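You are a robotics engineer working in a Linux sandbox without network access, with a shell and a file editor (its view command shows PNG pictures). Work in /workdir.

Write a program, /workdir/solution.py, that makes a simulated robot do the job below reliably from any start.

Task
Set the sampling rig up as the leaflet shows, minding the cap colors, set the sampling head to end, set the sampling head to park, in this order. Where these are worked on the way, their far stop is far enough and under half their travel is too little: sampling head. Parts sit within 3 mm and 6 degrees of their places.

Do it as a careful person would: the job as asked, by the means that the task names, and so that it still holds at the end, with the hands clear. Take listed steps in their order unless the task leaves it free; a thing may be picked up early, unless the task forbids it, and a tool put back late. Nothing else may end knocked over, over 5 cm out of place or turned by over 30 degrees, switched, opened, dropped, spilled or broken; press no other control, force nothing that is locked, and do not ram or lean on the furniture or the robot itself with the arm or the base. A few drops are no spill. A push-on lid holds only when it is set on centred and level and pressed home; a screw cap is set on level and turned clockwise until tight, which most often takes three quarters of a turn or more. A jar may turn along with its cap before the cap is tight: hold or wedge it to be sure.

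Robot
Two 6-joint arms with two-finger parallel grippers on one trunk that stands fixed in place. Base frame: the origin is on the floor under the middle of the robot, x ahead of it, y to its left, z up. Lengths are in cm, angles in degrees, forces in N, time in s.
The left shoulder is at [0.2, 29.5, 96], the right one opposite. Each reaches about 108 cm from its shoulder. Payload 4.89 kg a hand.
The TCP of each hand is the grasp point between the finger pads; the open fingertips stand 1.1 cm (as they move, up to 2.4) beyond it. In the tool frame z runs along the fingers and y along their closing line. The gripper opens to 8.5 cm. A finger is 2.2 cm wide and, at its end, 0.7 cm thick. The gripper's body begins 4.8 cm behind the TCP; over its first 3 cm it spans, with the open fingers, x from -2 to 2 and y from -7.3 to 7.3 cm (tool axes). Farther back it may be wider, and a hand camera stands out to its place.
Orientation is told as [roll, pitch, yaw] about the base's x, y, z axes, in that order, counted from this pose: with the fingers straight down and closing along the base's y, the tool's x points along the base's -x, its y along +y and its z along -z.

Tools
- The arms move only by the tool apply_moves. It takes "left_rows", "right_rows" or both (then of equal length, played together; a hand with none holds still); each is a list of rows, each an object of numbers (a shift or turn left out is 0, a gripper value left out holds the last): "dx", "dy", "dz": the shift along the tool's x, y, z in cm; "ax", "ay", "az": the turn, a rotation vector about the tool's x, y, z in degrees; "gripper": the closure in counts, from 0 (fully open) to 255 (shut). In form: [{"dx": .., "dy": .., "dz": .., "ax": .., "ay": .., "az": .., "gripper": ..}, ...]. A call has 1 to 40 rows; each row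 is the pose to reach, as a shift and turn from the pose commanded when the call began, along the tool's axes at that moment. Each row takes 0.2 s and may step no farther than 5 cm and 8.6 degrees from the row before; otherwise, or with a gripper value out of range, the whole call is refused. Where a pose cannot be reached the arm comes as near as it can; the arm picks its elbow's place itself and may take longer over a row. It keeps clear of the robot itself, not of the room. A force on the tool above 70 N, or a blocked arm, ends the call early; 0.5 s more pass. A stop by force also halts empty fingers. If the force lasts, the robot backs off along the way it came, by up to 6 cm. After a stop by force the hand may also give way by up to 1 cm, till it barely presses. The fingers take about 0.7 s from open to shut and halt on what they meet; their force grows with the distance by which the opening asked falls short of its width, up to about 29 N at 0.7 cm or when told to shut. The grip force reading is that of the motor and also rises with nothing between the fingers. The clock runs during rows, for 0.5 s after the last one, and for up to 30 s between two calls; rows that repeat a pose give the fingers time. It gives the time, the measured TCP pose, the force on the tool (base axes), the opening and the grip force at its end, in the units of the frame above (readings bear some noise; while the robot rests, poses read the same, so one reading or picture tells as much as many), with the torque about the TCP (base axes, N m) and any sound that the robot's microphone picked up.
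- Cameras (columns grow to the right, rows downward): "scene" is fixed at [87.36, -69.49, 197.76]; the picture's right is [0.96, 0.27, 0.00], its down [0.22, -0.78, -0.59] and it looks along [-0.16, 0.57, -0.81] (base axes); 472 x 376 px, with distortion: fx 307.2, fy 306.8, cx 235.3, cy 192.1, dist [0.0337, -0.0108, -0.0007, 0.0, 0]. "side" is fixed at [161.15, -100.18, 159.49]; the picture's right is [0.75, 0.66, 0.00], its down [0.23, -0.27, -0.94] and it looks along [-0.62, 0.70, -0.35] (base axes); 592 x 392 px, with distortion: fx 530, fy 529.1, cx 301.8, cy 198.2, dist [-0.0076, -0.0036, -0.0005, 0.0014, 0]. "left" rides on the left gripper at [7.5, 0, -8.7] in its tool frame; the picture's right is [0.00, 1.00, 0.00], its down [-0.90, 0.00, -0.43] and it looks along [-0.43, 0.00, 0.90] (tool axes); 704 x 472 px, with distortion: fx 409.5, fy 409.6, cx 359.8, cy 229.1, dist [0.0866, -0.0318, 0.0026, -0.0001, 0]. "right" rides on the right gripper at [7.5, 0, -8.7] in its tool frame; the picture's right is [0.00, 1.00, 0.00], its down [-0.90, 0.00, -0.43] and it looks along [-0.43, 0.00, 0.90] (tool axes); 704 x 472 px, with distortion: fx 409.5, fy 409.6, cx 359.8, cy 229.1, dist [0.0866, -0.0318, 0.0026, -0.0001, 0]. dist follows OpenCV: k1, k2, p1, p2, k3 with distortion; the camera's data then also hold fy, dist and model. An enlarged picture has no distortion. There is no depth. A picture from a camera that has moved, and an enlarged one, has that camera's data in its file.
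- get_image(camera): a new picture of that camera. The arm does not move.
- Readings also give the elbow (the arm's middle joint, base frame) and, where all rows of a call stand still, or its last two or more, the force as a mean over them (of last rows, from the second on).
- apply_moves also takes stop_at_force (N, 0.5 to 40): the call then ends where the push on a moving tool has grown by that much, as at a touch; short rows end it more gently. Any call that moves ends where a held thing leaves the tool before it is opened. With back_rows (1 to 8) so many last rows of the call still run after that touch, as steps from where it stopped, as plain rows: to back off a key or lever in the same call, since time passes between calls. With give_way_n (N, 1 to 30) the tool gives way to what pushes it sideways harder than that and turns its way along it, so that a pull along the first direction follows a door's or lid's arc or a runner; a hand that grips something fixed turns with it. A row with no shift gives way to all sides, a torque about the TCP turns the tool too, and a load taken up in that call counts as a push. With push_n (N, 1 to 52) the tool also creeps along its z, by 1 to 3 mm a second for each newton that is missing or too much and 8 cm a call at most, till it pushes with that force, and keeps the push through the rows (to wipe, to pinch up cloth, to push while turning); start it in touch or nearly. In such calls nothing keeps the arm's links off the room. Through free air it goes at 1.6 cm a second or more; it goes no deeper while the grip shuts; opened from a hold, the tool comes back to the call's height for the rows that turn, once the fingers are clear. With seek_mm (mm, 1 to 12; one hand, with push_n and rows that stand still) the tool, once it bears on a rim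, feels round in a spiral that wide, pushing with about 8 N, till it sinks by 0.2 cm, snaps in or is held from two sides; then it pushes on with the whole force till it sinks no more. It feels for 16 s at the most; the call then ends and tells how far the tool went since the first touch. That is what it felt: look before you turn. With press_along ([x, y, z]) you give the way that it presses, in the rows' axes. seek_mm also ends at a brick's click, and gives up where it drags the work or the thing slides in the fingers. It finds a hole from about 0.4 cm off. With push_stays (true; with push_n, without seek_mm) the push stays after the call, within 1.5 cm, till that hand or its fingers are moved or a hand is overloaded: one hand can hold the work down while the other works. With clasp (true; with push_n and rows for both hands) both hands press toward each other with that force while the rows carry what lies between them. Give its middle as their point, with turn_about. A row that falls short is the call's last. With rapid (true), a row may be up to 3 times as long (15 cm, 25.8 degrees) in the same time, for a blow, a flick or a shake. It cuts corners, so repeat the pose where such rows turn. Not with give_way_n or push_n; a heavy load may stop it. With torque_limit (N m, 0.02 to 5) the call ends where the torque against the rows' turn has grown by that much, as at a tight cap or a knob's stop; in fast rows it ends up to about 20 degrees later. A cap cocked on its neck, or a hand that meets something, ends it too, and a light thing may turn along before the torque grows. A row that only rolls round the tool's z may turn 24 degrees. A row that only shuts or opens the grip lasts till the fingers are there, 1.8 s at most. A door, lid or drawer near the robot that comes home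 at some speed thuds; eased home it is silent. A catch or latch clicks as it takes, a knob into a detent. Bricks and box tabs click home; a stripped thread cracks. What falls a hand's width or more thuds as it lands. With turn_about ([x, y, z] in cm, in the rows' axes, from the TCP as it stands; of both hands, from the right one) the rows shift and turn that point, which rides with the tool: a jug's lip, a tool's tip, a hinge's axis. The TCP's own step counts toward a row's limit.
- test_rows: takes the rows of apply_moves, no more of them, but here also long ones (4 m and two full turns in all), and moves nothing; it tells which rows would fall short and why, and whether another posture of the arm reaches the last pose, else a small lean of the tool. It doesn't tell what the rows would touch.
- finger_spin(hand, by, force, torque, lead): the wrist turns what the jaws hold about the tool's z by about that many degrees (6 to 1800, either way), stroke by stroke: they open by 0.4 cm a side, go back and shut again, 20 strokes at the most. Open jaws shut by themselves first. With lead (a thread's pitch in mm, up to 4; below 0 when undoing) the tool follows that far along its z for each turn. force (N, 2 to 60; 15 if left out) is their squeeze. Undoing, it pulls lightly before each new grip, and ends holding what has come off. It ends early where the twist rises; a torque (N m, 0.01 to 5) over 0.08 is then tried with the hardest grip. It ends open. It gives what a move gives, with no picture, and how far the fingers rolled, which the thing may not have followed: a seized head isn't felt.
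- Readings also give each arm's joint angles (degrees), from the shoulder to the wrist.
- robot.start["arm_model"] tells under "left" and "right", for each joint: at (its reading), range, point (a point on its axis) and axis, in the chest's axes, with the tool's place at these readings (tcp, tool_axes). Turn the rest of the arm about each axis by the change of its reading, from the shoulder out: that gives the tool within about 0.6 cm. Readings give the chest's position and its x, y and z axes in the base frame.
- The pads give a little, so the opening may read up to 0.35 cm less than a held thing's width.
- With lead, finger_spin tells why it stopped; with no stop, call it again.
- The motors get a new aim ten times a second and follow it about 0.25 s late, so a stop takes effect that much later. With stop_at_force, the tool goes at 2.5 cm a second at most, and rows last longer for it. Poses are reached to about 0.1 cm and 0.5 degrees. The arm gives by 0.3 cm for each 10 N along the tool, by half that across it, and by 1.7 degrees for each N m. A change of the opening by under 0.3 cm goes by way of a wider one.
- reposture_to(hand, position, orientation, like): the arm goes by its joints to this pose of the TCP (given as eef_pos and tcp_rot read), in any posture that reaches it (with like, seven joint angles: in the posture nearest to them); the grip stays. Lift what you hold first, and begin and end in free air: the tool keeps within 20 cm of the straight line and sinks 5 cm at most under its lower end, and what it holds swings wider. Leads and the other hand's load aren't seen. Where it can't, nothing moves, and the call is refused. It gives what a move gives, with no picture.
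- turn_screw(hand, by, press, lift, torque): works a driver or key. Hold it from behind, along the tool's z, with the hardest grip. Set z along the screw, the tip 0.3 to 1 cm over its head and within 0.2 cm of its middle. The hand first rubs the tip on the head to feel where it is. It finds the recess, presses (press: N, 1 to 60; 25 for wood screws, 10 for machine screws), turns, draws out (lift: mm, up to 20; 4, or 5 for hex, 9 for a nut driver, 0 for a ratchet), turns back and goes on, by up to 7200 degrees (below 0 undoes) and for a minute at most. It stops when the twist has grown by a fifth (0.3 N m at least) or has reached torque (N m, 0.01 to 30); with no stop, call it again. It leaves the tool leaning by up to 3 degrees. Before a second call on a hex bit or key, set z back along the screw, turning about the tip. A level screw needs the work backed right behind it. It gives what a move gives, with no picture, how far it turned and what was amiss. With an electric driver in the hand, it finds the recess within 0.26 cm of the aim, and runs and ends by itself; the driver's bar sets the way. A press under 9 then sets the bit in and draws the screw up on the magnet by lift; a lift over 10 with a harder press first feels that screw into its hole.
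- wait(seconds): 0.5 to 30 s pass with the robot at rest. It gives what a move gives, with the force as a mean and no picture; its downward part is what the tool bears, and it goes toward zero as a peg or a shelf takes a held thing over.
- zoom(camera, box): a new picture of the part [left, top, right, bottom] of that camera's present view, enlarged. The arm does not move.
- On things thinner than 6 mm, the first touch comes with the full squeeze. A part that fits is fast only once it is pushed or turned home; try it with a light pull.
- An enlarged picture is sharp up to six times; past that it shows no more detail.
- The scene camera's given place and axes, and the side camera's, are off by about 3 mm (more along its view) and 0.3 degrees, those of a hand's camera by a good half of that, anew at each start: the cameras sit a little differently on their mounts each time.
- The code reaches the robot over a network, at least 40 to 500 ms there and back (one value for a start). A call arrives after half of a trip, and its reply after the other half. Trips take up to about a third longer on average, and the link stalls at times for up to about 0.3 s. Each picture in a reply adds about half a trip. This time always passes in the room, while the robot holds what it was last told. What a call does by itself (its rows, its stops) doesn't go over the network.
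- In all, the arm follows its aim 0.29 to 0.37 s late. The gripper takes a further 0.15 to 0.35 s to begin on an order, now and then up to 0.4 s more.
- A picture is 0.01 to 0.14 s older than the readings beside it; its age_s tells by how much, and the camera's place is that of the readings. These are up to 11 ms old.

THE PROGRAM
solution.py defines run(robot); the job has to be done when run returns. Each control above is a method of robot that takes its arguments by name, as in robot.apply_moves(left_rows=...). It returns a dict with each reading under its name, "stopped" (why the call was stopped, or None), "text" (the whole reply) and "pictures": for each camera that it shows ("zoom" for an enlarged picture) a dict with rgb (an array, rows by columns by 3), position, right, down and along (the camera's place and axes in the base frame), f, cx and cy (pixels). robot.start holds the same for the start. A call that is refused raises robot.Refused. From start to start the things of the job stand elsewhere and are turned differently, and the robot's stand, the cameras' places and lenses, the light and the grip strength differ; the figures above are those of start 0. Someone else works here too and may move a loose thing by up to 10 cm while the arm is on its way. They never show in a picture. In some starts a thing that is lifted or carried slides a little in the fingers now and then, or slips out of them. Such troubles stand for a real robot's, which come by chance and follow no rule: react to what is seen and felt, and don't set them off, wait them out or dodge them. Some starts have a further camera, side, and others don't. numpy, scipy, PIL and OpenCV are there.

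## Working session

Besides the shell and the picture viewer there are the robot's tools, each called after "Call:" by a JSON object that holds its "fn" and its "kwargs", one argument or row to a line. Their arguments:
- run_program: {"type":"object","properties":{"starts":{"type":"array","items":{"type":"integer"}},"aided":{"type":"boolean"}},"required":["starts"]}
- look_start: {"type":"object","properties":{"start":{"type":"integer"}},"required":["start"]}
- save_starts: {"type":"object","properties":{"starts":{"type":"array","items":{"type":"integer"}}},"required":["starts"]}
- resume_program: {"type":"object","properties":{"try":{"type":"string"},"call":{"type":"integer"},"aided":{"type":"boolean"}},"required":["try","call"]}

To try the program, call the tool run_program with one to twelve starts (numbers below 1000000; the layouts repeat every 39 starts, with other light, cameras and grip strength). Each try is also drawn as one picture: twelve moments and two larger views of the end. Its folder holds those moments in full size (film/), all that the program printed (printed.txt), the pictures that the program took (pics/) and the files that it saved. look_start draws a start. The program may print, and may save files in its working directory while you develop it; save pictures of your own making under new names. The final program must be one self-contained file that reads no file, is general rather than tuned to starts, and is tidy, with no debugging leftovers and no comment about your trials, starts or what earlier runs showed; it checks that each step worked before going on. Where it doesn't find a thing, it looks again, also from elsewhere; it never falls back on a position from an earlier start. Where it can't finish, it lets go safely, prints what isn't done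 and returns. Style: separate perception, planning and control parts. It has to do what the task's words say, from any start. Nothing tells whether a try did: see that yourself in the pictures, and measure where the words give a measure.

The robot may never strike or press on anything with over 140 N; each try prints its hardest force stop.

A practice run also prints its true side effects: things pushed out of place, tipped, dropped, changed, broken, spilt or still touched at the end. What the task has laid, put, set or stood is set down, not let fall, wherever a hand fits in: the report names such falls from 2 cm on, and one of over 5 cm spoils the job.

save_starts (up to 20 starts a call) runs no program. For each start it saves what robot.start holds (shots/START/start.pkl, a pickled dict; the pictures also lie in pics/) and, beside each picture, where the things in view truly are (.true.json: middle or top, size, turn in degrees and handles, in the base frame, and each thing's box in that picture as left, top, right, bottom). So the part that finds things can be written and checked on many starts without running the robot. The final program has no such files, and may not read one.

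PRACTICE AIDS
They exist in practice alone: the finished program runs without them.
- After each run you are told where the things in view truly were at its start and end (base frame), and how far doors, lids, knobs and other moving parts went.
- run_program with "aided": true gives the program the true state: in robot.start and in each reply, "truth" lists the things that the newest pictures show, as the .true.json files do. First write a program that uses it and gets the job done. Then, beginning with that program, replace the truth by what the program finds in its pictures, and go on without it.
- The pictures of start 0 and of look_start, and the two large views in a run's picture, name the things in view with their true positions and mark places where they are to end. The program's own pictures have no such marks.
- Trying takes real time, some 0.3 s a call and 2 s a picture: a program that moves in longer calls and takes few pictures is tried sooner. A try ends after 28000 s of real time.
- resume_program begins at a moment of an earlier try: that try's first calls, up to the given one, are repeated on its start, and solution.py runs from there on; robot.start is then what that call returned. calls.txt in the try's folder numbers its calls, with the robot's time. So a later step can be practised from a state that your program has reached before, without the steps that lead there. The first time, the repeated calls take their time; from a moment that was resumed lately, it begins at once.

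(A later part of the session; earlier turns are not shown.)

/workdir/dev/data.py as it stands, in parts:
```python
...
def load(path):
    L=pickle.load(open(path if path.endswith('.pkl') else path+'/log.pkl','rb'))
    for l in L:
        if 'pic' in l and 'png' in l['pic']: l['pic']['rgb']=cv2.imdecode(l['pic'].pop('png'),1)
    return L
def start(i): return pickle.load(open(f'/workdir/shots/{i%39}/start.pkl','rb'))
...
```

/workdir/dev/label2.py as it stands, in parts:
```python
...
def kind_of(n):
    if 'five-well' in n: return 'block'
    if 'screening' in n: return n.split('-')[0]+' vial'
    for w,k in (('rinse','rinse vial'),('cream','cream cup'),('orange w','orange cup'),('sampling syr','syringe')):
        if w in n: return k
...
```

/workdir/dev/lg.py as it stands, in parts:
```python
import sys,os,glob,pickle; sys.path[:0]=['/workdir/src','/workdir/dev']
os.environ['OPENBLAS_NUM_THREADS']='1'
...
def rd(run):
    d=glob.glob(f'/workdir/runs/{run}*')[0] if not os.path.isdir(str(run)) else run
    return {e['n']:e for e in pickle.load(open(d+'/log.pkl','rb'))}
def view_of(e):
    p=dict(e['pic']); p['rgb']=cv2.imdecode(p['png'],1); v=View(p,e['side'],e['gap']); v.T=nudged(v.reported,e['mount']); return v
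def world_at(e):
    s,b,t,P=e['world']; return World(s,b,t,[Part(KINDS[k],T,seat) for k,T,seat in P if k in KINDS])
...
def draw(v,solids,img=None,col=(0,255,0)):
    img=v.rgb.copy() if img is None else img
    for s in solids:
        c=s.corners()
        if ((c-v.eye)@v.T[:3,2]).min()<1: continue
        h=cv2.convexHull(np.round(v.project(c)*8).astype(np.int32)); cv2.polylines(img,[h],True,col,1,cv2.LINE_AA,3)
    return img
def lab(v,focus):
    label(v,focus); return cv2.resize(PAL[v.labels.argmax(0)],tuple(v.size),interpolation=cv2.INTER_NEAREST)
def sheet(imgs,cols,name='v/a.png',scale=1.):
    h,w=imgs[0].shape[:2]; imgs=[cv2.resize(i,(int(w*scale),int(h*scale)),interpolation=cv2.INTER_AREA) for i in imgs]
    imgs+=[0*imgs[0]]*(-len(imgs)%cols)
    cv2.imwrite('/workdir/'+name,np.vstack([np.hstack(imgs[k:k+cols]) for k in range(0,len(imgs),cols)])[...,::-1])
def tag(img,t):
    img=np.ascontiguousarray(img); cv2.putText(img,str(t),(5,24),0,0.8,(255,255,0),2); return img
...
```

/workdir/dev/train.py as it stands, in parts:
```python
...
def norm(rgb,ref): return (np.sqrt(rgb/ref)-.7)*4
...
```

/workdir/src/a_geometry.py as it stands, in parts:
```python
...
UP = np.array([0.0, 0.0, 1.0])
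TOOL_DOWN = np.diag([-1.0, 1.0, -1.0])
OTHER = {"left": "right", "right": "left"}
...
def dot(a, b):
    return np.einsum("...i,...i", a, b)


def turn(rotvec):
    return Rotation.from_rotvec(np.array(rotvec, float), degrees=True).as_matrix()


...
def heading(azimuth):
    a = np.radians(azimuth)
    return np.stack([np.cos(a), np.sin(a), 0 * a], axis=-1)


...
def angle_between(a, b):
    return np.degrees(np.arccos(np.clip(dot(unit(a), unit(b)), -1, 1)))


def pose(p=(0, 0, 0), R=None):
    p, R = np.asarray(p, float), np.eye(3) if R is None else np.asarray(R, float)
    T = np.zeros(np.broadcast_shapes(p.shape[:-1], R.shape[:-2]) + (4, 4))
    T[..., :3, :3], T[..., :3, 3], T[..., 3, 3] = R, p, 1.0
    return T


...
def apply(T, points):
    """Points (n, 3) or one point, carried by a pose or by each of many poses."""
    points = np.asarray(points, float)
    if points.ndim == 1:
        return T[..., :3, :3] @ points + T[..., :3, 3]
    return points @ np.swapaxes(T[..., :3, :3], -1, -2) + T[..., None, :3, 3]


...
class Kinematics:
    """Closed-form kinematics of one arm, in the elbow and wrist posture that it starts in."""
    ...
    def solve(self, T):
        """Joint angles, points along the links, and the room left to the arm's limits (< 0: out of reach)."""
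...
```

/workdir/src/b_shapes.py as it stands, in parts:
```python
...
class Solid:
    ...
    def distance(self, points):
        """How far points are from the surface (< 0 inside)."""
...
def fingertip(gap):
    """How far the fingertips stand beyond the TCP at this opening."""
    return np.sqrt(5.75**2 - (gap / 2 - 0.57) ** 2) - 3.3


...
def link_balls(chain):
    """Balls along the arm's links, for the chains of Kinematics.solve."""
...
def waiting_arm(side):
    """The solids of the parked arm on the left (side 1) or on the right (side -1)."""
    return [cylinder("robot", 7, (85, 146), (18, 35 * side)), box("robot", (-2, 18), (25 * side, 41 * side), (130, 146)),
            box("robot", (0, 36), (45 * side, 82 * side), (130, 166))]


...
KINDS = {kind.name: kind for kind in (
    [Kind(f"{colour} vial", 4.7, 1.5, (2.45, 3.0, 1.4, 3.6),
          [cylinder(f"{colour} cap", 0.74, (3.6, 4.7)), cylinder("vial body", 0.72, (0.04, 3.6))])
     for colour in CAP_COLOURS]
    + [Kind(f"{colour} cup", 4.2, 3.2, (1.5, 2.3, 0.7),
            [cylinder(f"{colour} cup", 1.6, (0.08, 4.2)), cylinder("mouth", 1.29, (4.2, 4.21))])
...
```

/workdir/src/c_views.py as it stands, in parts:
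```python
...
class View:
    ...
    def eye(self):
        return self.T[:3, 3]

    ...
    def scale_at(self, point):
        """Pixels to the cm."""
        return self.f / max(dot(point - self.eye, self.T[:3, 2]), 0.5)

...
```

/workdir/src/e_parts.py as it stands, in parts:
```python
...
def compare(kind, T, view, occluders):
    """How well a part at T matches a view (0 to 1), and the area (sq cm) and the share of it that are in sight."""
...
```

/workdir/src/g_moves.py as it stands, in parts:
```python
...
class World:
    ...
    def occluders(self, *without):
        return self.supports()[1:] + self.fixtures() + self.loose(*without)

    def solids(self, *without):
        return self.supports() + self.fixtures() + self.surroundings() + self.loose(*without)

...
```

```bash
cd /workdir; cat > dev/tr.sh <<'E'
for d in runs/$1*; do echo "== ${d##*start}"; grep "PRINT [TSW]\|] lose\|False\|missing \['\|STOPPED" $d/notes.txt | grep -v "study .* False\|sank and" | cut -c1-140 | awk '{k=$0; sub(/^\[[^]]*\] /,"",k); if (c[k]++<2) print}' | head -${2:-10}; done
E
bash dev/tr.sh 019 | grep -v "^\[5[0-9] .*search 6"; grep -n -B3 -m1 "held up" runs/019_start95/notes.txt | cut -c1-200; python3 dev/lg.py 019_start95 m 222-232 | cut -c1-180; python3 dev/lg.py 019_start96 t 76 | grep -v "^left\|^chest" | cut -c1-400
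```

```text
== 101
== 102
[230 585s] lose rinse vial [ 73.07 -49.54  92.1 ] err [-0.13  0.16  0.  ] tilt 90.0/90
== 103
== 104
[97 307s] lose cream cup [ 67.13 -28.84  93.41] err [-0.07 -0.04  0.01] tilt 0.0/0
== 92
== 93
== 94
== 95
[96 262s] lose block [55.44 10.72 93.44] err [-0.06  0.02  0.04] tilt 0.0/0
[230 609s] PRINT Trying again: the right arm was held up on its way (it fell short).
[231 611s] PRINT Trying again: the right arm was held up on its way (it fell short).
[252 655s] PRINT Stopped: could not fill: pocket 1, pocket 2. Not done: set the sampling rig up; set the head to END; set the head to PARK.
== 96
[76 185s] PRINT Stopped: the right arm was held up on its way (it fell short). Not done: set the sampling rig up; set the head to END; set t
== 97
== 98
[104 304s] lose white vial [ 79.17 -34.87  92.15] err [0.07 0.13 0.05] tilt 90.7/91
[114 334s] lose block [65.55  0.71 93.5 ] err [0.05 0.11 0.1 ] tilt 0.0/0
[164 487s] PRINT Trying again: the white vial does not go in.
[261 788s] PRINT Trying again: the fingers shut to 0.0 cm instead of 1.5 cm.
[272 817s] PRINT Trying again: the fingers shut to 0.0 cm instead of 1.5 cm.
== 99
[61 181s] lose block [ 51.79 -27.88  92.46] err [-0.11  0.02 -0.04] tilt 12.0/12
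[77 218s] search 12 views, missing ['white vial']
58-[222 594s] lower True off [ 0.04 -0.02  0.01] F [0.8 0.3 0.5]
59-[225 599s] release waste ring
60-[229 606s] inspect cream cup wash ring err [0.09 0.02 0.04] tilt 0.0/0; orange cup waste ring err [-0.02  0.02  0.04] tilt 0.0/0
61:[230 609s] study raised the right arm was held up on its way (it fell short)
222 apply_moves r 26 {'stop_at_force': 3.0} 594.5 [55.41, 22.43, 96.22] [0.1, 15.0, -110.6] F [0.8, 0.3, 0.5] [0.01, 0.02, 0.01] g 3.13 29.8 stopped in row 20 (right hand): the for
223 apply_moves r 2 {} 596.3 [55.41, 22.46, 96.32] [0.1, 15.0, -110.6] F [0.0, 0.0, -0.4] [0.01, 0.0, -0.03] g 4.03 0.1  
224 apply_moves r 8 {} 598.6 [54.82, 21.11, 102.19] [0.1, 15.0, -110.6] F [-0.7, 0.2, 0.1] [0.03, -0.02, -0.03] g 4.03 0.0  
225 pic release
226 apply_moves r 7 {} 601.8 [53.34, 23.18, 110.48] [8.0, 3.9, -93.7] F [0.1, -0.2, -0.3] [0.0, -0.02, -0.01] g 4.03 0.0  
227 pic inspect
228 apply_moves r 11 {} 605.9 [46.88, 25.23, 107.86] [29.1, -25.8, -57.7] F [-0.3, 0.2, 0.2] [-0.02, -0.01, -0.03] g 4.03 0.1  
229 pic inspect
230 apply_moves r 19 {} 609.1 [46.88, 25.27, 108.11] [29.1, -25.8, -57.7] F [0.2, -0.8, 0.0] [0.02, 0.05, -0.02] g 4.03 0.0  
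231 apply_moves r 19 {} 611.2 [46.88, 25.27, 108.11] [29.1, -25.8, -57.7] F [1.0, -0.2, 0.3] [-0.01, 0.02, -0.02] g 4.03 0.0  
232 apply_moves r 19 {} 613.2 [46.88, 25.27, 108.11] [29.1, -25.8, -57.7] F [0.4, -0.4, 0.9] [-0.03, -0.03, -0.03] g 4.03 0.1  
76 t: 185.0
right_eef_pos: [38.14, 19.39, 107.48]
right_tcp_rot: [0.9, -28.6, -3.4]
right_wrist_force: [-0.6, -0.9, -0.3]
right_wrist_torque: [0.01, 0.02, 0.0]
right_finger_gap: 8.51
right_grasp_force: 0.0
right_joint angles: [59.7, 22.0, 0.0, 81.6, 118.3, 114.8, 59.6]
right_elbow: [13.34, -27.87, 135.46]
right hand out of reach, approached as far as the arm can: row 9 (row 9: the arm would meet the other arm; short by 1.2 cm and 5.0 degrees)
right joints allow a turn about the tool's z of: [110.0, -230.0]
```

```bash
cd /workdir; python3 dev/lg.py 019_start95 t 228 230 | grep -v "^chest\|force\|torque\|gap" | cut -c1-400; python3 dev/lg.py 019_start96 t 76 | grep "^left_\(j\|e\)"; sed -n '/^class Kinematics/,$p' src/a_geometry.py; cat > /tmp/v.py <<'E'
import sys,re,collections; sys.path[:0]=['/workdir/dev']
from lg import *
for d in sorted(glob.glob('/workdir/runs/01[89]_*')):
    for n,e in rd(d).items():
        t=e.get('reply',{}).get('text','')
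        for l in t.split('\n'):
            if 'out of reach' in l and not (d.endswith('95') and n>230): print(d[-3:],n,e['reply'][e['side']+'_eef_pos'],l[l.index('can:')+4:][:150])
E
python3 /tmp/v.py
```

```text
228 t: 605.9
left_eef_pos: [27.92, 73.09, 134.05]
left_tcp_rot: [0.1, 0.1, 55.0]
left_joint angles: [-75.4, -10.6, 0.0, 69.1, 58.5, 90.1, -20.3]
left_elbow: [4.54, 34.02, 138.14]
right_eef_pos: [46.88, 25.23, 107.86]
right_tcp_rot: [29.1, -25.8, -57.7]
right_joint angles: [58.8, 34.8, 0.0, 65.8, 119.3, 123.9, 104.0]
right_elbow: [18.03, -20.84, 130.69]
right joints allow a turn about the tool's z of: [70.0, -280.0]
head pan, tilt: [5.9, 43.3]
230 t: 609.1
left_eef_pos: [27.92, 73.09, 134.05]
left_tcp_rot: [0.1, 0.1, 55.0]
left_joint angles: [-75.4, -10.6, 0.0, 69.1, 58.5, 90.1, -20.3]
left_elbow: [4.54, 34.02, 138.14]
right_eef_pos: [46.88, 25.27, 108.11]
right_tcp_rot: [29.1, -25.8, -57.7]
right_joint angles: [58.8, 34.8, 0.0, 65.5, 118.9, 123.9, 104.0]
right_elbow: [18.03, -20.84, 130.69]
right hand out of reach, approached as far as the arm can: row 1 (row 1: the arm would meet the other arm; short by 0.7 cm and 0.0 degrees)
right joints allow a turn about the tool's z of: [70.0, 0.0]
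head pan, tilt: [5.9, 43.3]
left_eef_pos: [27.76, 73.15, 133.96]
left_joint angles: [-75.8, -10.8, 0.0, 69.4, 58.7, 89.9, -20.8]
left_elbow: [4.64, 34.16, 138.01]
class Kinematics:
    """Closed-form kinematics of one arm, in the elbow and wrist posture that it starts in."""

    def __init__(self, start, side):
        model = start["arm_model"][side]
        joints = [i for i, (low, high) in enumerate(model["range"]) if high > low]
        chest = pose(start["chest position"], np.array(start["chest axes"], float).T)
        points = apply(chest, np.array(model["point"], float)[joints])
        axes = unit(np.array(model["axis"], float)[joints] @ chest[:3, :3].T)
        tool = chest @ pose(model["tcp"], np.array(model["tool_axes"], float).T)
        self.joints = joints
        self.at = np.array(model["at"], float)[joints]
        self.range = np.array(model["range"], float)[joints]
        self.base = np.array([points[0, 0], points[0, 1], points[1, 2]])
        self.hand = dot(tool[:3, 3] - points[4], tool[:3, 2])
        wrist = tool[:3, 3] - self.hand * tool[:3, 2]
        across = np.cross(UP, unit(np.cross(axes[1], UP)))
        across *= np.sign(dot(np.cross(across, UP), wrist - self.base))
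        self.offset = dot(wrist - self.base, across)
        self.link_offsets = dot(points[1:4] - self.base, across)
        flat = points[1:4] - np.outer(self.link_offsets, across)
        self.upper, self.fore = np.linalg.norm(np.diff(flat, axis=0), axis=1)
        stub = np.cross(tool[:3, 2], across)
        self.stub = dot(wrist - flat[2], unit(stub))
        self.signs = np.sign([axes[0, 2], *dot(axes[1:4], across), dot(axes[4], stub), dot(axes[5], tool[:3, 2])])
        self.zero = self._solve(tool)[0]

    def _solve(self, T):
        z = T[..., :3, 2]
        wrist = T[..., :3, 3] - self.hand * z
        d = wrist - self.base
        pan = azimuth_of(d) - np.degrees(np.arcsin(np.clip(self.offset / np.hypot(d[..., 0], d[..., 1]), -1, 1)))
        out, across = heading(pan), heading(pan + 90)
        stub = unit(np.cross(z, across))
        knuckle = wrist - self.stub * stub
        r, h = dot(knuckle - self.base, out), knuckle[..., 2] - self.base[2]
        span = np.hypot(r, h)
        bend = np.arccos(np.clip((span**2 - self.upper**2 - self.fore**2) / (2 * self.upper * self.fore), -1, 1))
        lift = np.arctan2(r, h) - np.arctan2(self.fore * np.sin(bend), self.upper + self.fore * np.cos(bend))
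        pitch = signed_angle(UP, stub, across) - np.degrees(lift + bend)
        raw = np.stack([pan, np.degrees(lift), np.degrees(bend), pitch,
                        signed_angle(across, z, stub), signed_angle(stub, T[..., :3, 0], z)], axis=-1)
        elbow = self.base + self.upper * (np.sin(lift)[..., None] * out + np.cos(lift)[..., None] * UP)
        forearm_end = knuckle - (self.offset - self.link_offsets[2]) * across
        chain = np.stack([self.base + self.link_offsets[0] * across, elbow + self.link_offsets[0] * across,
                          elbow + self.link_offsets[2] * across, forearm_end, knuckle, wrist,
                          T[..., :3, 3] - 14.0 * z], axis=-2)
        return raw, chain, np.minimum(self.upper + self.fore - span - 0.7, np.hypot(d[..., 0], d[..., 1]) - 24)

    def solve(self, T):
        """Joint angles, points along the links, and the room left to the arm's limits (< 0: out of reach)."""
        raw, chain, spare = self._solve(T)
        q = wrap(self.at + self.signs * (raw - self.zero), self.range.mean(axis=1))
        to_limit = np.minimum(q - self.range[:, 0], self.range[:, 1] - q)
        to_limit[..., 2] = self.range[2, 1] - q[..., 2]
        to_singular = 90 - np.abs(np.abs(raw[..., 4]) - 90)
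        room = np.minimum(spare, np.minimum(to_limit.min(axis=-1) - 4, to_singular - 17) / 4)
        return q, chain, room

    def forward(self, q):
        pan, lift, bend, pitch, swing, roll = np.moveaxis(self.zero + self.signs * (np.asarray(q) - self.at), -1, 0)
        out, across = heading(pan), heading(pan + 90)

        def slope(angle):
            return np.sin(np.radians(angle))[..., None] * out + np.cos(np.radians(angle))[..., None] * UP

        def swung(v, axis, angle):
            return np.cos(np.radians(angle))[..., None] * v + np.sin(np.radians(angle))[..., None] * np.cross(axis, v)

        stub = slope(lift + bend + pitch)
        z = swung(across, stub, swing)
        x = swung(stub, z, roll)
        p = (self.base + self.offset * across + self.upper * slope(lift) + self.fore * slope(lift + bend)
             + self.stub * stub + self.hand * z)
        return pose(p, np.stack([x, np.cross(z, x), z], axis=-1))
100 16 [43.36, 18.79, 106.59]  row 11 (row 11: the arm would meet the other arm; short by 0.5 cm and 2.0 degrees)
100 104 [45.4, -33.3, 98.55]  row 4 (row 4: joint 3 at its end (1 is at the shoulder); short by 0.8 cm and 0.0 degrees)
t95 230 [46.88, 25.27, 108.11]  row 1 (row 1: the arm would meet the other arm; short by 0.7 cm and 0.0 degrees)
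t96 76 [38.14, 19.39, 107.48]  row 9 (row 9: the arm would meet the other arm; short by 1.2 cm and 5.0 degrees)
```

```bash
cd /workdir; cat > /tmp/v.py <<'E'
import sys,re,collections; sys.path[:0]=['/workdir/dev']
from lg import *
R=[]
for d in sorted(glob.glob('/workdir/runs/01[6-9]_*')):
    if not os.path.exists(d+'/log.pkl'): continue
    st=pickle.load(open(f"/workdir/shots/{int(d.split('start')[1])%39}/start.pkl",'rb')); K={s:Kinematics(st,s) for s in OTHER}
    for n,e in rd(d).items():
        if 'reply' not in e or n<8: continue
        r=e['reply']; s=e['side']
        T=pose(r[s+'_eef_pos'],Rotation.from_euler('xyz',r[s+'_tcp_rot'],degrees=True).as_matrix()@TOOL_DOWN)
        b=link_balls(K[s].solve(T)[1]); W=waiting_arm(-np.sign(K[s].base[1]))
        D=np.array([w.distance(b[:,:3])-b[:,3] for w in W]); i,j=np.unravel_index(D.argmin(),D.shape)
        if D.min()<9 and not (d.endswith('95') and n>230): R.append((round(D.min(),1),d[-3:],n,s,int(i),int(j),b[j,:3].round(),'other arm' in r['text']))
for r in sorted(R,key=lambda r:r[0])[:22]: print(*r)
print(len(R),[r[:3] for r in R if r[-1]])
for s,sg in (('left',55),('right',-55)):
    print(K[s].solve(pose(K[s].base*[1,1,0]+38*heading(sg)+134*UP,turn(sg*UP)@TOOL_DOWN))[1])
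E
python3 /tmp/v.py; grep -A12 "261 788s" runs/019_start98/notes.txt | cut -c1-180;  grep -B8 "261 788s" runs/019_start98/notes.txt | cut -c1-180 | head -9; grep -B5 -A6 "164 487s. PRINT" runs/019_start98/notes.txt | cut -c1-180
```

```text
-6.1 rt4 15 right 0 23 [ 24.  34. 119.] False
-4.7 rt4 17 right 0 23 [ 25.  32. 120.] False
-1.9 rt1 245 right 0 23 [ 27.  30. 121.] False
-1.8 rt1 247 right 0 23 [ 26.  28. 128.] True
-0.2 rt4 21 right 0 23 [ 30.  31. 122.] False
1.1 t87 570 right 0 23 [ 31.  32. 117.] False
1.4 100 56 left 0 23 [ 29. -26. 131.] False
1.4 t95 16 right 0 23 [ 26.  24. 125.] False
1.5 t91 244 right 0 23 [ 30.  28. 126.] False
1.6 t87 569 right 0 23 [ 32.  31. 118.] False
1.7 rt1 287 right 0 23 [ 30.  27. 125.] False
1.7 t80 540 right 0 23 [ 28.  25. 129.] False
1.9 t22 150 left 0 23 [ 25. -22. 128.] True
1.9 t98 279 left 0 23 [ 32. -30. 117.] False
2.1 t88 670 right 0 23 [ 32.  31. 121.] False
2.2 t96 16 right 0 27 [ 31.  28. 125.] False
2.3 rt2 318 right 0 23 [ 30.  26. 130.] False
2.3 rt1 289 right 0 23 [ 31.  27. 108.] False
2.3 t95 146 left 0 27 [ 28. -24. 125.] False
2.3 t98 261 left 0 23 [ 28. -24. 109.] False
2.4 t98 255 left 0 23 [ 28. -24. 109.] False
2.4 t99 80 right 0 23 [ 32.  29. 128.] False
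103 [(np.float64(-1.8), 'rt1', 247), (np.float64(1.9), 't22', 150), (np.float64(3.1), '100', 16), (np.float64(3.0), 't95', 230), (np.float64(3.8), 't96', 76)]
[[ 19.34  38.58  95.99]
 [ 17.39  30.95 137.75]
 [  4.7   34.19 137.75]
 [ 12.99  66.59 158.2 ]
 [ 25.3   63.44 158.2 ]
 [ 27.77  73.13 158.2 ]
 [ 27.77  73.13 148.  ]]
[[ 19.33 -38.58  95.99]
 [ 17.37 -30.94 137.76]
 [  4.69 -34.19 137.76]
 [ 12.98 -66.59 158.2 ]
 [ 25.28 -63.45 158.2 ]
 [ 27.76 -73.13 158.2 ]
 [ 27.76 -73.13 148.  ]]
[261 788s] close_in raised the fingers shut to 0.0 cm instead of 1.5 cm
[261 788s] pick_up raised the fingers shut to 0.0 cm instead of 1.5 cm
[261 788s] PRINT Trying again: the fingers shut to 0.0 cm instead of 1.5 cm.
[265 797s] next_move white vial [white vial] left tilts 45/45 to well 3 cost 11.8 open 2.2
[267 803s] confirm white vial True err [0.02 0.03 0.14] tilt 90.0/90
[272 817s] close_in raised the fingers shut to 0.0 cm instead of 1.5 cm
[272 817s] pick_up raised the fingers shut to 0.0 cm instead of 1.5 cm
[272 817s] PRINT Trying again: the fingers shut to 0.0 cm instead of 1.5 cm.
[276 826s] next_move white vial [cream cup] right tilts 0/0 to None cost 21.4 open 5.2
[283 853s] confirm cream cup True err [-0.01  0.08  0.1 ] tilt 0.0/0
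[286 862s] close_in gap 3.1 off [0.03 0.09 0.08] F [ 0.12 -0.16  0.22]
[290 871s] look_in_hand gap 3.1 err [0.01 0.01 0.1 ] tilt 0.5/0
[292 878s] lower True off [ 0.03 -0.01  0.07] F [0.2 0.4 1. ]
[295 882s] release None
[299 891s] next_move white vial [white vial] left tilts 45/45 to None cost 15.1 open 2.2
[235 711s] confirm yellow vial True err [-0.02  0.1   0.15] tilt 0.0/0
[238 720s] close_in gap 1.45 off [ 0.04 -0.06  0.01] F [ 0.08 -0.12  0.11]
[242 731s] look_in_hand gap 1.45 err [0.   0.02 0.14] tilt 0.1/0
[245 741s] press_down [65.54 -5.02 98.22] F [-0.36 -0.75  3.03]
[245 741s] lower True off [-0.02  0.03 -0.04] F [-0.36 -0.75  3.03]
[248 746s] release well 5
[252 756s] next_move white vial [white vial] left tilts 45/45 to well 3 cost 7.3 open 3.5
[256 774s] confirm white vial True err [-0.07  0.07  0.04] tilt 90.0/90
[261 788s] close_in raised the fingers shut to 0.0 cm instead of 1.5 cm
[153 444s] inspect block block err [0.05 0.11 0.1 ] tilt 0.0/0
[158 464s] next_move white vial [white vial] right tilts 16/15 to None cost 15.7 open 3.5
[160 476s] confirm white vial True err [0.02 0.04 0.16] tilt 92.0/91
[163 484s] close_in gap 1.48 off [ 0.02  0.02 -0.05] F [ 0.11  0.04 -0.12]
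[164 487s] put_down raised the white vial does not go in
[164 487s] PRINT Trying again: the white vial does not go in.
[171 513s] release None
[175 522s] next_move blue vial [blue vial] right tilts 0/0 to well 1 cost 0.5 open 3.5
[177 532s] confirm blue vial True err [-0.21  0.    0.15] tilt 0.0/0
[180 541s] close_in gap 1.43 off [-0.01 -0.01  0.  ] F [ 0.13 -0.2   0.19]
[184 551s] look_in_hand gap 1.43 err [-0.2  -0.02  0.18] tilt 0.1/1
[187 560s] press_down [65.41  6.51 99.74] F [-1.85 -0.31  4.54]
```

```bash
cd /workdir; python3 dev/lg.py 019_start98 m 255-261 266-272 | cut -c1-190; python3 dev/lg.py 019_start98 o 256 267 263 274
```

```text
255 apply_moves l 7 {} 774.3 [50.7, -34.66, 97.78] [0.0, -44.9, -22.7] F [-0.2, 0.0, 0.6] [0.0, -0.01, 0.02] g 3.5 0.2  
256 pic confirm
257 apply_moves l 5 {} 777.9 [51.64, -35.05, 96.71] [0.0, -44.9, -22.7] F [-0.3, -0.7, 0.0] [0.0, -0.03, 0.0] g 3.5 0.0  
258 apply_moves l 13 {'stop_at_force': 6.0} 781.6 [54.55, -36.33, 93.59] [0.0, -44.9, -22.7] F [0.2, 0.3, -0.7] [0.01, 0.0, 0.01] g 3.5 0.0  
259 apply_moves l 2 {} 783.6 [54.55, -36.33, 93.58] [0.0, -44.9, -22.7] F [-0.8, 0.3, 0.6] [0.02, -0.01, -0.05] g 0.01 16.9  {'left_mean force': [0.12, -0.05, 0.2]}
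260 apply_moves l 2 {} 785.5 [54.55, -36.33, 93.58] [0.0, -44.9, -22.7] F [-0.5, -0.2, 0.0] [-0.02, 0.0, 0.01] g 3.49 0.2  {'left_mean force': [-0.02, 0.05, -0.05]}
261 apply_moves l 8 {} 788.1 [50.67, -34.72, 97.83] [0.0, -44.9, -22.7] F [-0.2, 0.1, -0.2] [0.0, 0.0, 0.0] g 3.49 0.0  
266 apply_moves l 10 {} 803.3 [51.47, -34.27, 97.84] [-0.5, -45.0, -27.9] F [0.7, -0.1, -0.6] [0.01, 0.0, -0.03] g 2.21 0.0  
267 pic confirm
268 apply_moves l 5 {} 806.5 [52.37, -34.8, 96.75] [-0.5, -44.9, -27.9] F [0.5, 0.1, 1.0] [-0.01, 0.01, 0.02] g 2.21 0.1  
269 apply_moves l 13 {'stop_at_force': 6.0} 810.2 [55.26, -36.3, 93.54] [-0.2, -45.1, -27.8] F [0.3, -0.4, -0.1] [0.0, 0.0, -0.02] g 2.21 0.1  
270 apply_moves l 2 {} 812.3 [55.25, -36.3, 93.54] [-0.2, -45.1, -27.8] F [0.2, 1.1, 0.1] [0.02, 0.05, 0.0] g 0.01 17.0  {'left_mean force': [0.06, 0.13, 0.03]}
271 apply_moves l 2 {} 814.2 [55.25, -36.3, 93.54] [-0.2, -45.1, -27.8] F [0.0, 0.0, 0.7] [0.01, 0.0, 0.04] g 2.21 0.0  {'left_mean force': [-0.03, 0.08, 0.04]}
272 apply_moves l 8 {} 816.9 [51.45, -34.34, 97.75] [-0.2, -45.1, -27.8] F [-0.1, 0.3, 0.4] [-0.03, 0.04, -0.02] g 2.21 0.0  
```

View /workdir/v/a.png

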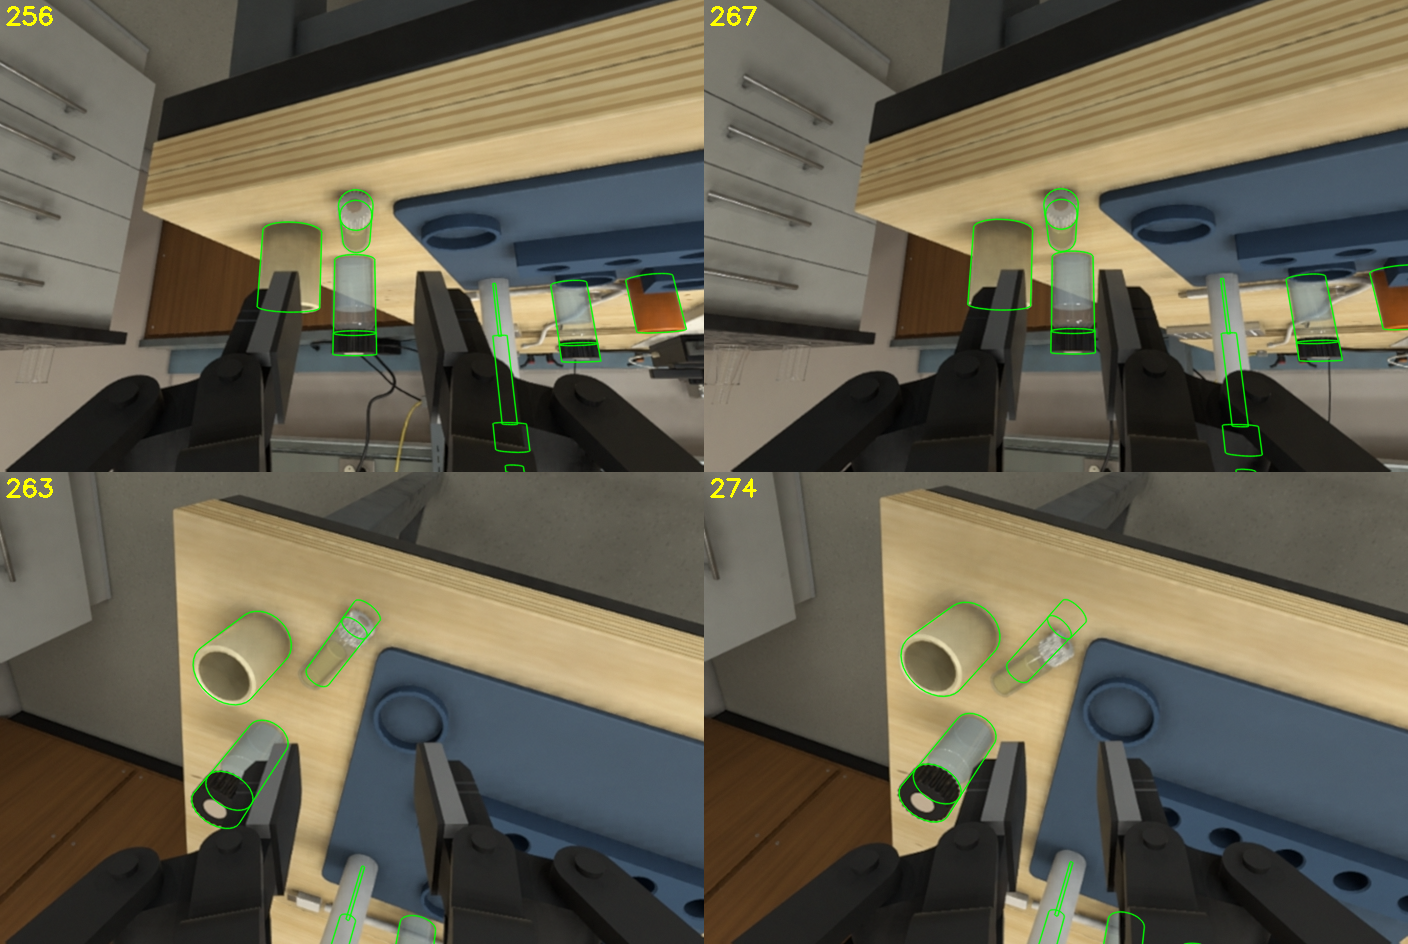

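```bash
cd /workdir; cat > dev/q5.py <<'E'
"""grasps of lying parts: depth of the pad corner under the true axis, outcome"""
from label2 import *
for d in sorted(glob.glob(f'/workdir/runs/{sys.argv[1]}_*')):
    if not os.path.exists(d+'/log.pkl'): continue
    L=rd(d); N=open(d+'/notes.txt').read().split('\n')
    for i,l in enumerate(N):
        if '] confirm' in l and 'True' in l and int(l.split('/')[-1] if '/' in l else 0)>60:
            n=int(l[1:].split()[0]); name=l.split('confirm ')[1].split(' True')[0]; k=KINDS[name]
            m=next((m for m in range(n+1,n+5) if L[m].get('rows')==2 and 'push_n' not in L[m]['opts']),None)
            if m is None: continue
            r=L[m-1]['reply']; s=L[m]['side']; T=pose(r[s+'_eef_pos'],Rotation.from_euler('xyz',r[s+'_tcp_rot'],degrees=True).as_matrix()@TOOL_DOWN)
            P=min((p for p in world_at(L[n]).parts if p.kind is k),key=lambda p:np.linalg.norm(p.middle-T[:3,3]))
            t=min((t for t in L[n]['truth'] if kind_of(t['name'])==name),key=lambda t:np.linalg.norm(t['centre']-P.middle))
            C=apply(T,[[x,0,fingertip(k.width)] for x in (-1.1,1.1)]); c=C[C[:,2].argmin()]
            print(d[-3:],n,name,'tool tilt %.0f'%angle_between(T[:3,2],-UP),'part',t['tilt'],'depth %.2f'%(t['centre'][2]-c[2]),'at %.1f'%(dot(c-t['centre'],P.T[:3,2])+k.height/2),'gap',L[m]['reply'][s+'_finger_gap'])
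E
python3 dev/q5.py '01[6-9]'
```

```text
rt4 267 green vial tool tilt 15 part 90 depth 0.50 at 4.5 gap 1.49
rt8 82 blue vial tool tilt 16 part 90 depth 0.43 at 5.0 gap 1.41
rt1 277 rinse vial tool tilt 30 part 90 depth 0.36 at 5.1 gap 2.81
rt4 113 green vial tool tilt 15 part 90 depth 0.47 at 4.5 gap 1.49
rt4 317 rinse vial tool tilt 1 part 90 depth 0.58 at 5.2 gap 2.77
rt4 335 rinse vial tool tilt 50 part 90 depth 0.35 at 4.7 gap 2.8
100 83 white vial tool tilt 15 part 90 depth 0.52 at 3.6 gap 1.48
t80 202 orange cup tool tilt 47 part 91 depth -0.26 at 2.2 gap 4.49
t80 212 orange cup tool tilt 35 part 90 depth -0.23 at 2.5 gap 1.64
t80 224 orange cup tool tilt 41 part 90 depth -0.52 at 1.7 gap 0.0
t80 254 orange cup tool tilt 36 part 90 depth -0.54 at 1.6 gap 0.0
t80 267 orange cup tool tilt 45 part 90 depth 0.51 at 2.7 gap 3.21
t80 316 rinse vial tool tilt 25 part 90 depth 0.37 at 5.3 gap 2.75
t85 82 red vial tool tilt 1 part 90 depth 0.42 at 4.5 gap 1.47
t85 100 red vial tool tilt 45 part 90 depth 0.43 at 4.4 gap 1.45
t85 120 blue vial tool tilt 16 part 62 depth -0.42 at 4.4 gap 1.45
t86 105 blue vial tool tilt 15 part 90 depth 0.52 at 5.5 gap 1.44
102 243 rinse vial tool tilt 45 part 90 depth 0.48 at 4.7 gap 2.76
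103 82 white vial tool tilt 15 part 90 depth 0.48 at 4.4 gap 1.47
104 84 blue vial tool tilt 15 part 90 depth 0.40 at 5.1 gap 1.42
104 257 rinse vial tool tilt 45 part 90 depth 0.47 at 6.5 gap 2.71
t95 82 blue vial tool tilt 30 part 90 depth 0.28 at 4.4 gap 1.49
t98 160 white vial tool tilt 16 part 91 depth 0.31 at 0.1 gap 1.48
t98 256 white vial tool tilt 45 part 90 depth 0.42 at 5.3 gap 0.01
t98 267 white vial tool tilt 45 part 90 depth 0.37 at 5.1 gap 0.01
t98 303 white vial tool tilt 45 part 90 depth 0.47 at 2.9 gap 1.51
t99 152 white vial tool tilt 42 part 90 depth 0.16 at 4.6 gap 1.44
```

```bash
cd /workdir; grep -n "orange" runs/018_start80/notes.txt | cut -c1-170 | head -20; python3 dev/lg.py 018_start80 ol 197 199 202 221
```

```text
44:[200 552s] next_move orange cup [orange cup] right tilts 46/30 to None cost 12.4 open 3.9
45:[202 559s] confirm orange cup True err [0.01 0.02 0.09] tilt 155.9/91
49:[210 580s] next_move orange cup [orange cup] right tilts 33/45 to None cost 12.5 open 5.2
50:[212 586s] confirm orange cup True err [-0.12  0.04  0.37] tilt 147.4/90
54:[222 611s] next_move orange cup [orange cup] right tilts 42/45 to None cost 12.9 open 5.2
55:[224 619s] confirm orange cup True err [0.06 0.07 0.12] tilt 153.1/90
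65:[252 698s] next_move orange cup [orange cup] right tilts 42/46 to None cost 13.3 open 5.2
66:[254 706s] confirm orange cup True err [-0.   -0.01  0.18] tilt 153.3/90
70:[264 734s] next_move orange cup [orange cup] right tilts 53/18 to None cost 13.2 open 5.2
71:[267 746s] confirm orange cup True err [ 0.02  0.03 -0.07] tilt 145.6/90
76:[282 784s] lose orange cup [ 57.75 -50.91  92.64] err [-0.95  0.19 -0.16] tilt 48.5/0
77:[282 784s] study orange cup False err [-0.95  0.19 -0.16] tilt 48.5/0
79:[292 809s] next_move orange cup [orange cup] right tilts 0/0 to waste ring cost 0.1 open 5.2
80:[294 820s] confirm orange cup True err [-0.05  0.05  0.05] tilt 0.0/0
85:[310 860s] inspect cream cup wash ring err [ 0.07 -0.01  0.05] tilt 0.0/0; orange cup waste ring err [ 0.06 -0.01  0.05] tilt 0.0/0
```

View /workdir/v/a.png

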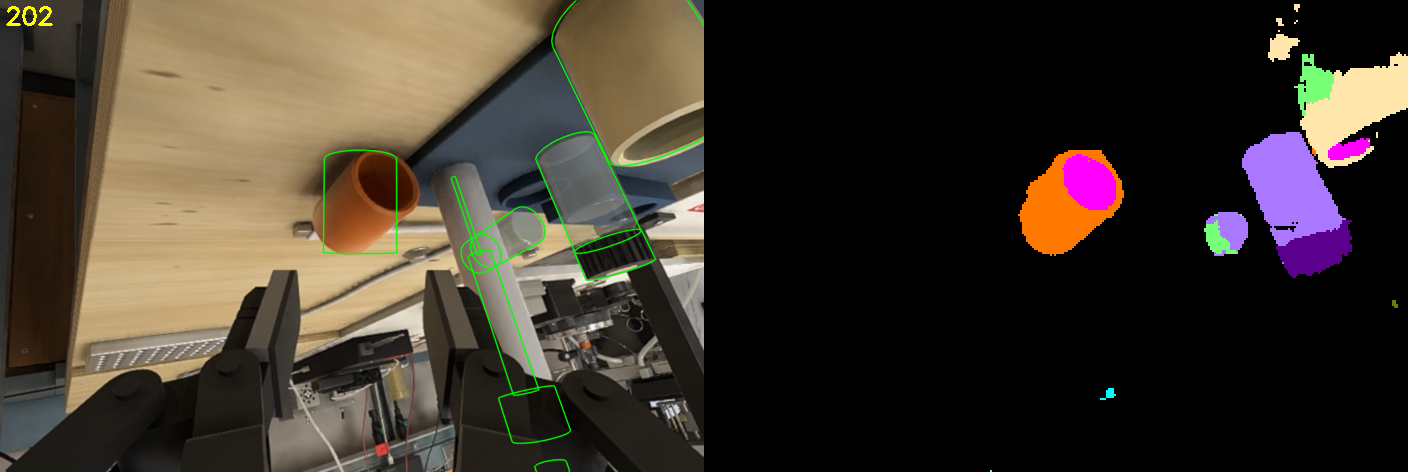

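```bash
cd /workdir; cat > /tmp/v.py <<'E'
import sys; sys.path[:0]=['/workdir/dev']
from lg import *
out=[]
for run,n,name in (('95',96,'block'),('98',114,'block'),('99',61,'block'),('104',97,'cream cup'),('102',230,'rinse vial'),('98',104,'white vial')):
    L=rd('019_start'+run); e=L[n]; v=view_of(e); w=world_at(e); P=[p for p in w.parts if p.kind.name==name]
    d=v.T[:3,2]; b=lab(v,v.eye+d*(v.eye[2]-93)/max(-d[2],.3))
    for p in P: print(run,n,e['tag'],name,compare(p.kind,p.T,v,w.occluders(p)),v.scale_at(p.middle))
    out+=[tag(draw(v,[s for p in P for s in p.solids()]),f'{run} {n}'),b]
sheet(out,4,scale=.55)
E
python3 /tmp/v.py; grep -A7 "114 334s. lose" runs/019_start98/notes.txt | cut -c1-170
```

```text
95 96 release block (0.08603347855010259, np.float64(53.6576), np.float64(0.9357142857142857)) 22.769857992243523
98 114 study block (0.055524527207357594, np.float64(33.382400000000004), np.float64(0.8980716253443526)) 9.504131839543696
99 61 survey block (0.02956346405191555, np.float64(42.496), np.float64(0.8383838383838383)) 9.178420059782038
104 97 release cream cup (0.0003345413994981879, np.float64(13.828095999999999), np.float64(0.9634703196347032)) 17.119297735518362
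102 230 study rinse vial (0.0, 0.0, 0.0) 33.87098823277066
102 230 study rinse vial (0.9025407299591215, np.float64(18.113535999999996), np.float64(1.0)) 22.024184718459413
98 104 study white vial (0.5115062974775989, np.float64(7.012799999999998), np.float64(1.0)) 21.226458702728163
[114 334s] lose block [65.55  0.71 93.5 ] err [0.05 0.11 0.1 ] tilt 0.0/0
[120 352s] search 3 views, missing []
[128 374s] inspect block None err [-0.2  -0.08  0.1 ] tilt 0.0/0
[132 385s] next_move block [block] left tilts 0/0 to block cost 0.2 open 6.0
[136 402s] confirm block True err [-0.1  -0.09  0.32] tilt 5.1/0
[139 411s] close_in gap 4.08 off [0.06 0.08 0.  ] F [0.45 0.05 0.24]
[142 416s] look_in_hand gap 4.0 err [-0.01 -0.11  0.44] tilt 0.1/2
[145 425s] press_down [65.53  0.71 95.44] F [-0.25 -0.86  0.06]
```

View /workdir/v/a.png

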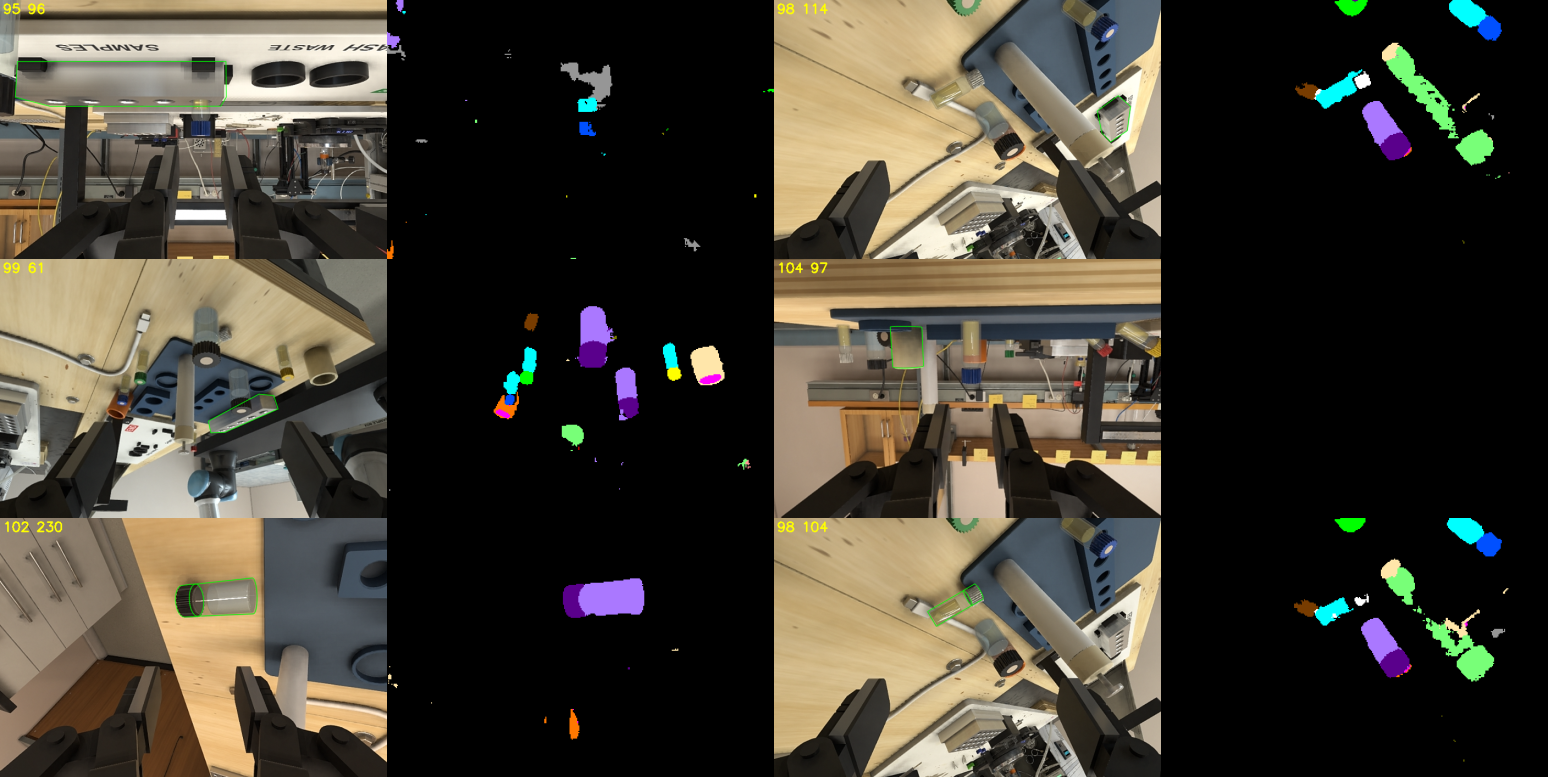

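```bash
cd /workdir; cat /tmp/label19.txt | tail -5; ls; wc -l dev/src/*.py; ps aux | grep python | head
```

```text
019_start102 99
019_start103 93
019_start104 98
019_start92 88
019_start93 110
data
dev
pics
runs
shots
solution.py
src
start0
v
agent    11584  0.0  0.0   4320  2692 ?        S    01:20   0:00 grep pythonwc: 'dev/src/*.py': No such file or directory
```

```bash
cd /workdir; cat dev/src/a_geometry.py dev/src/b_shapes.py
```

```text
cat: dev/src/a_geometry.py: No such file or directory
cat: dev/src/b_shapes.py: No such file or directory
```

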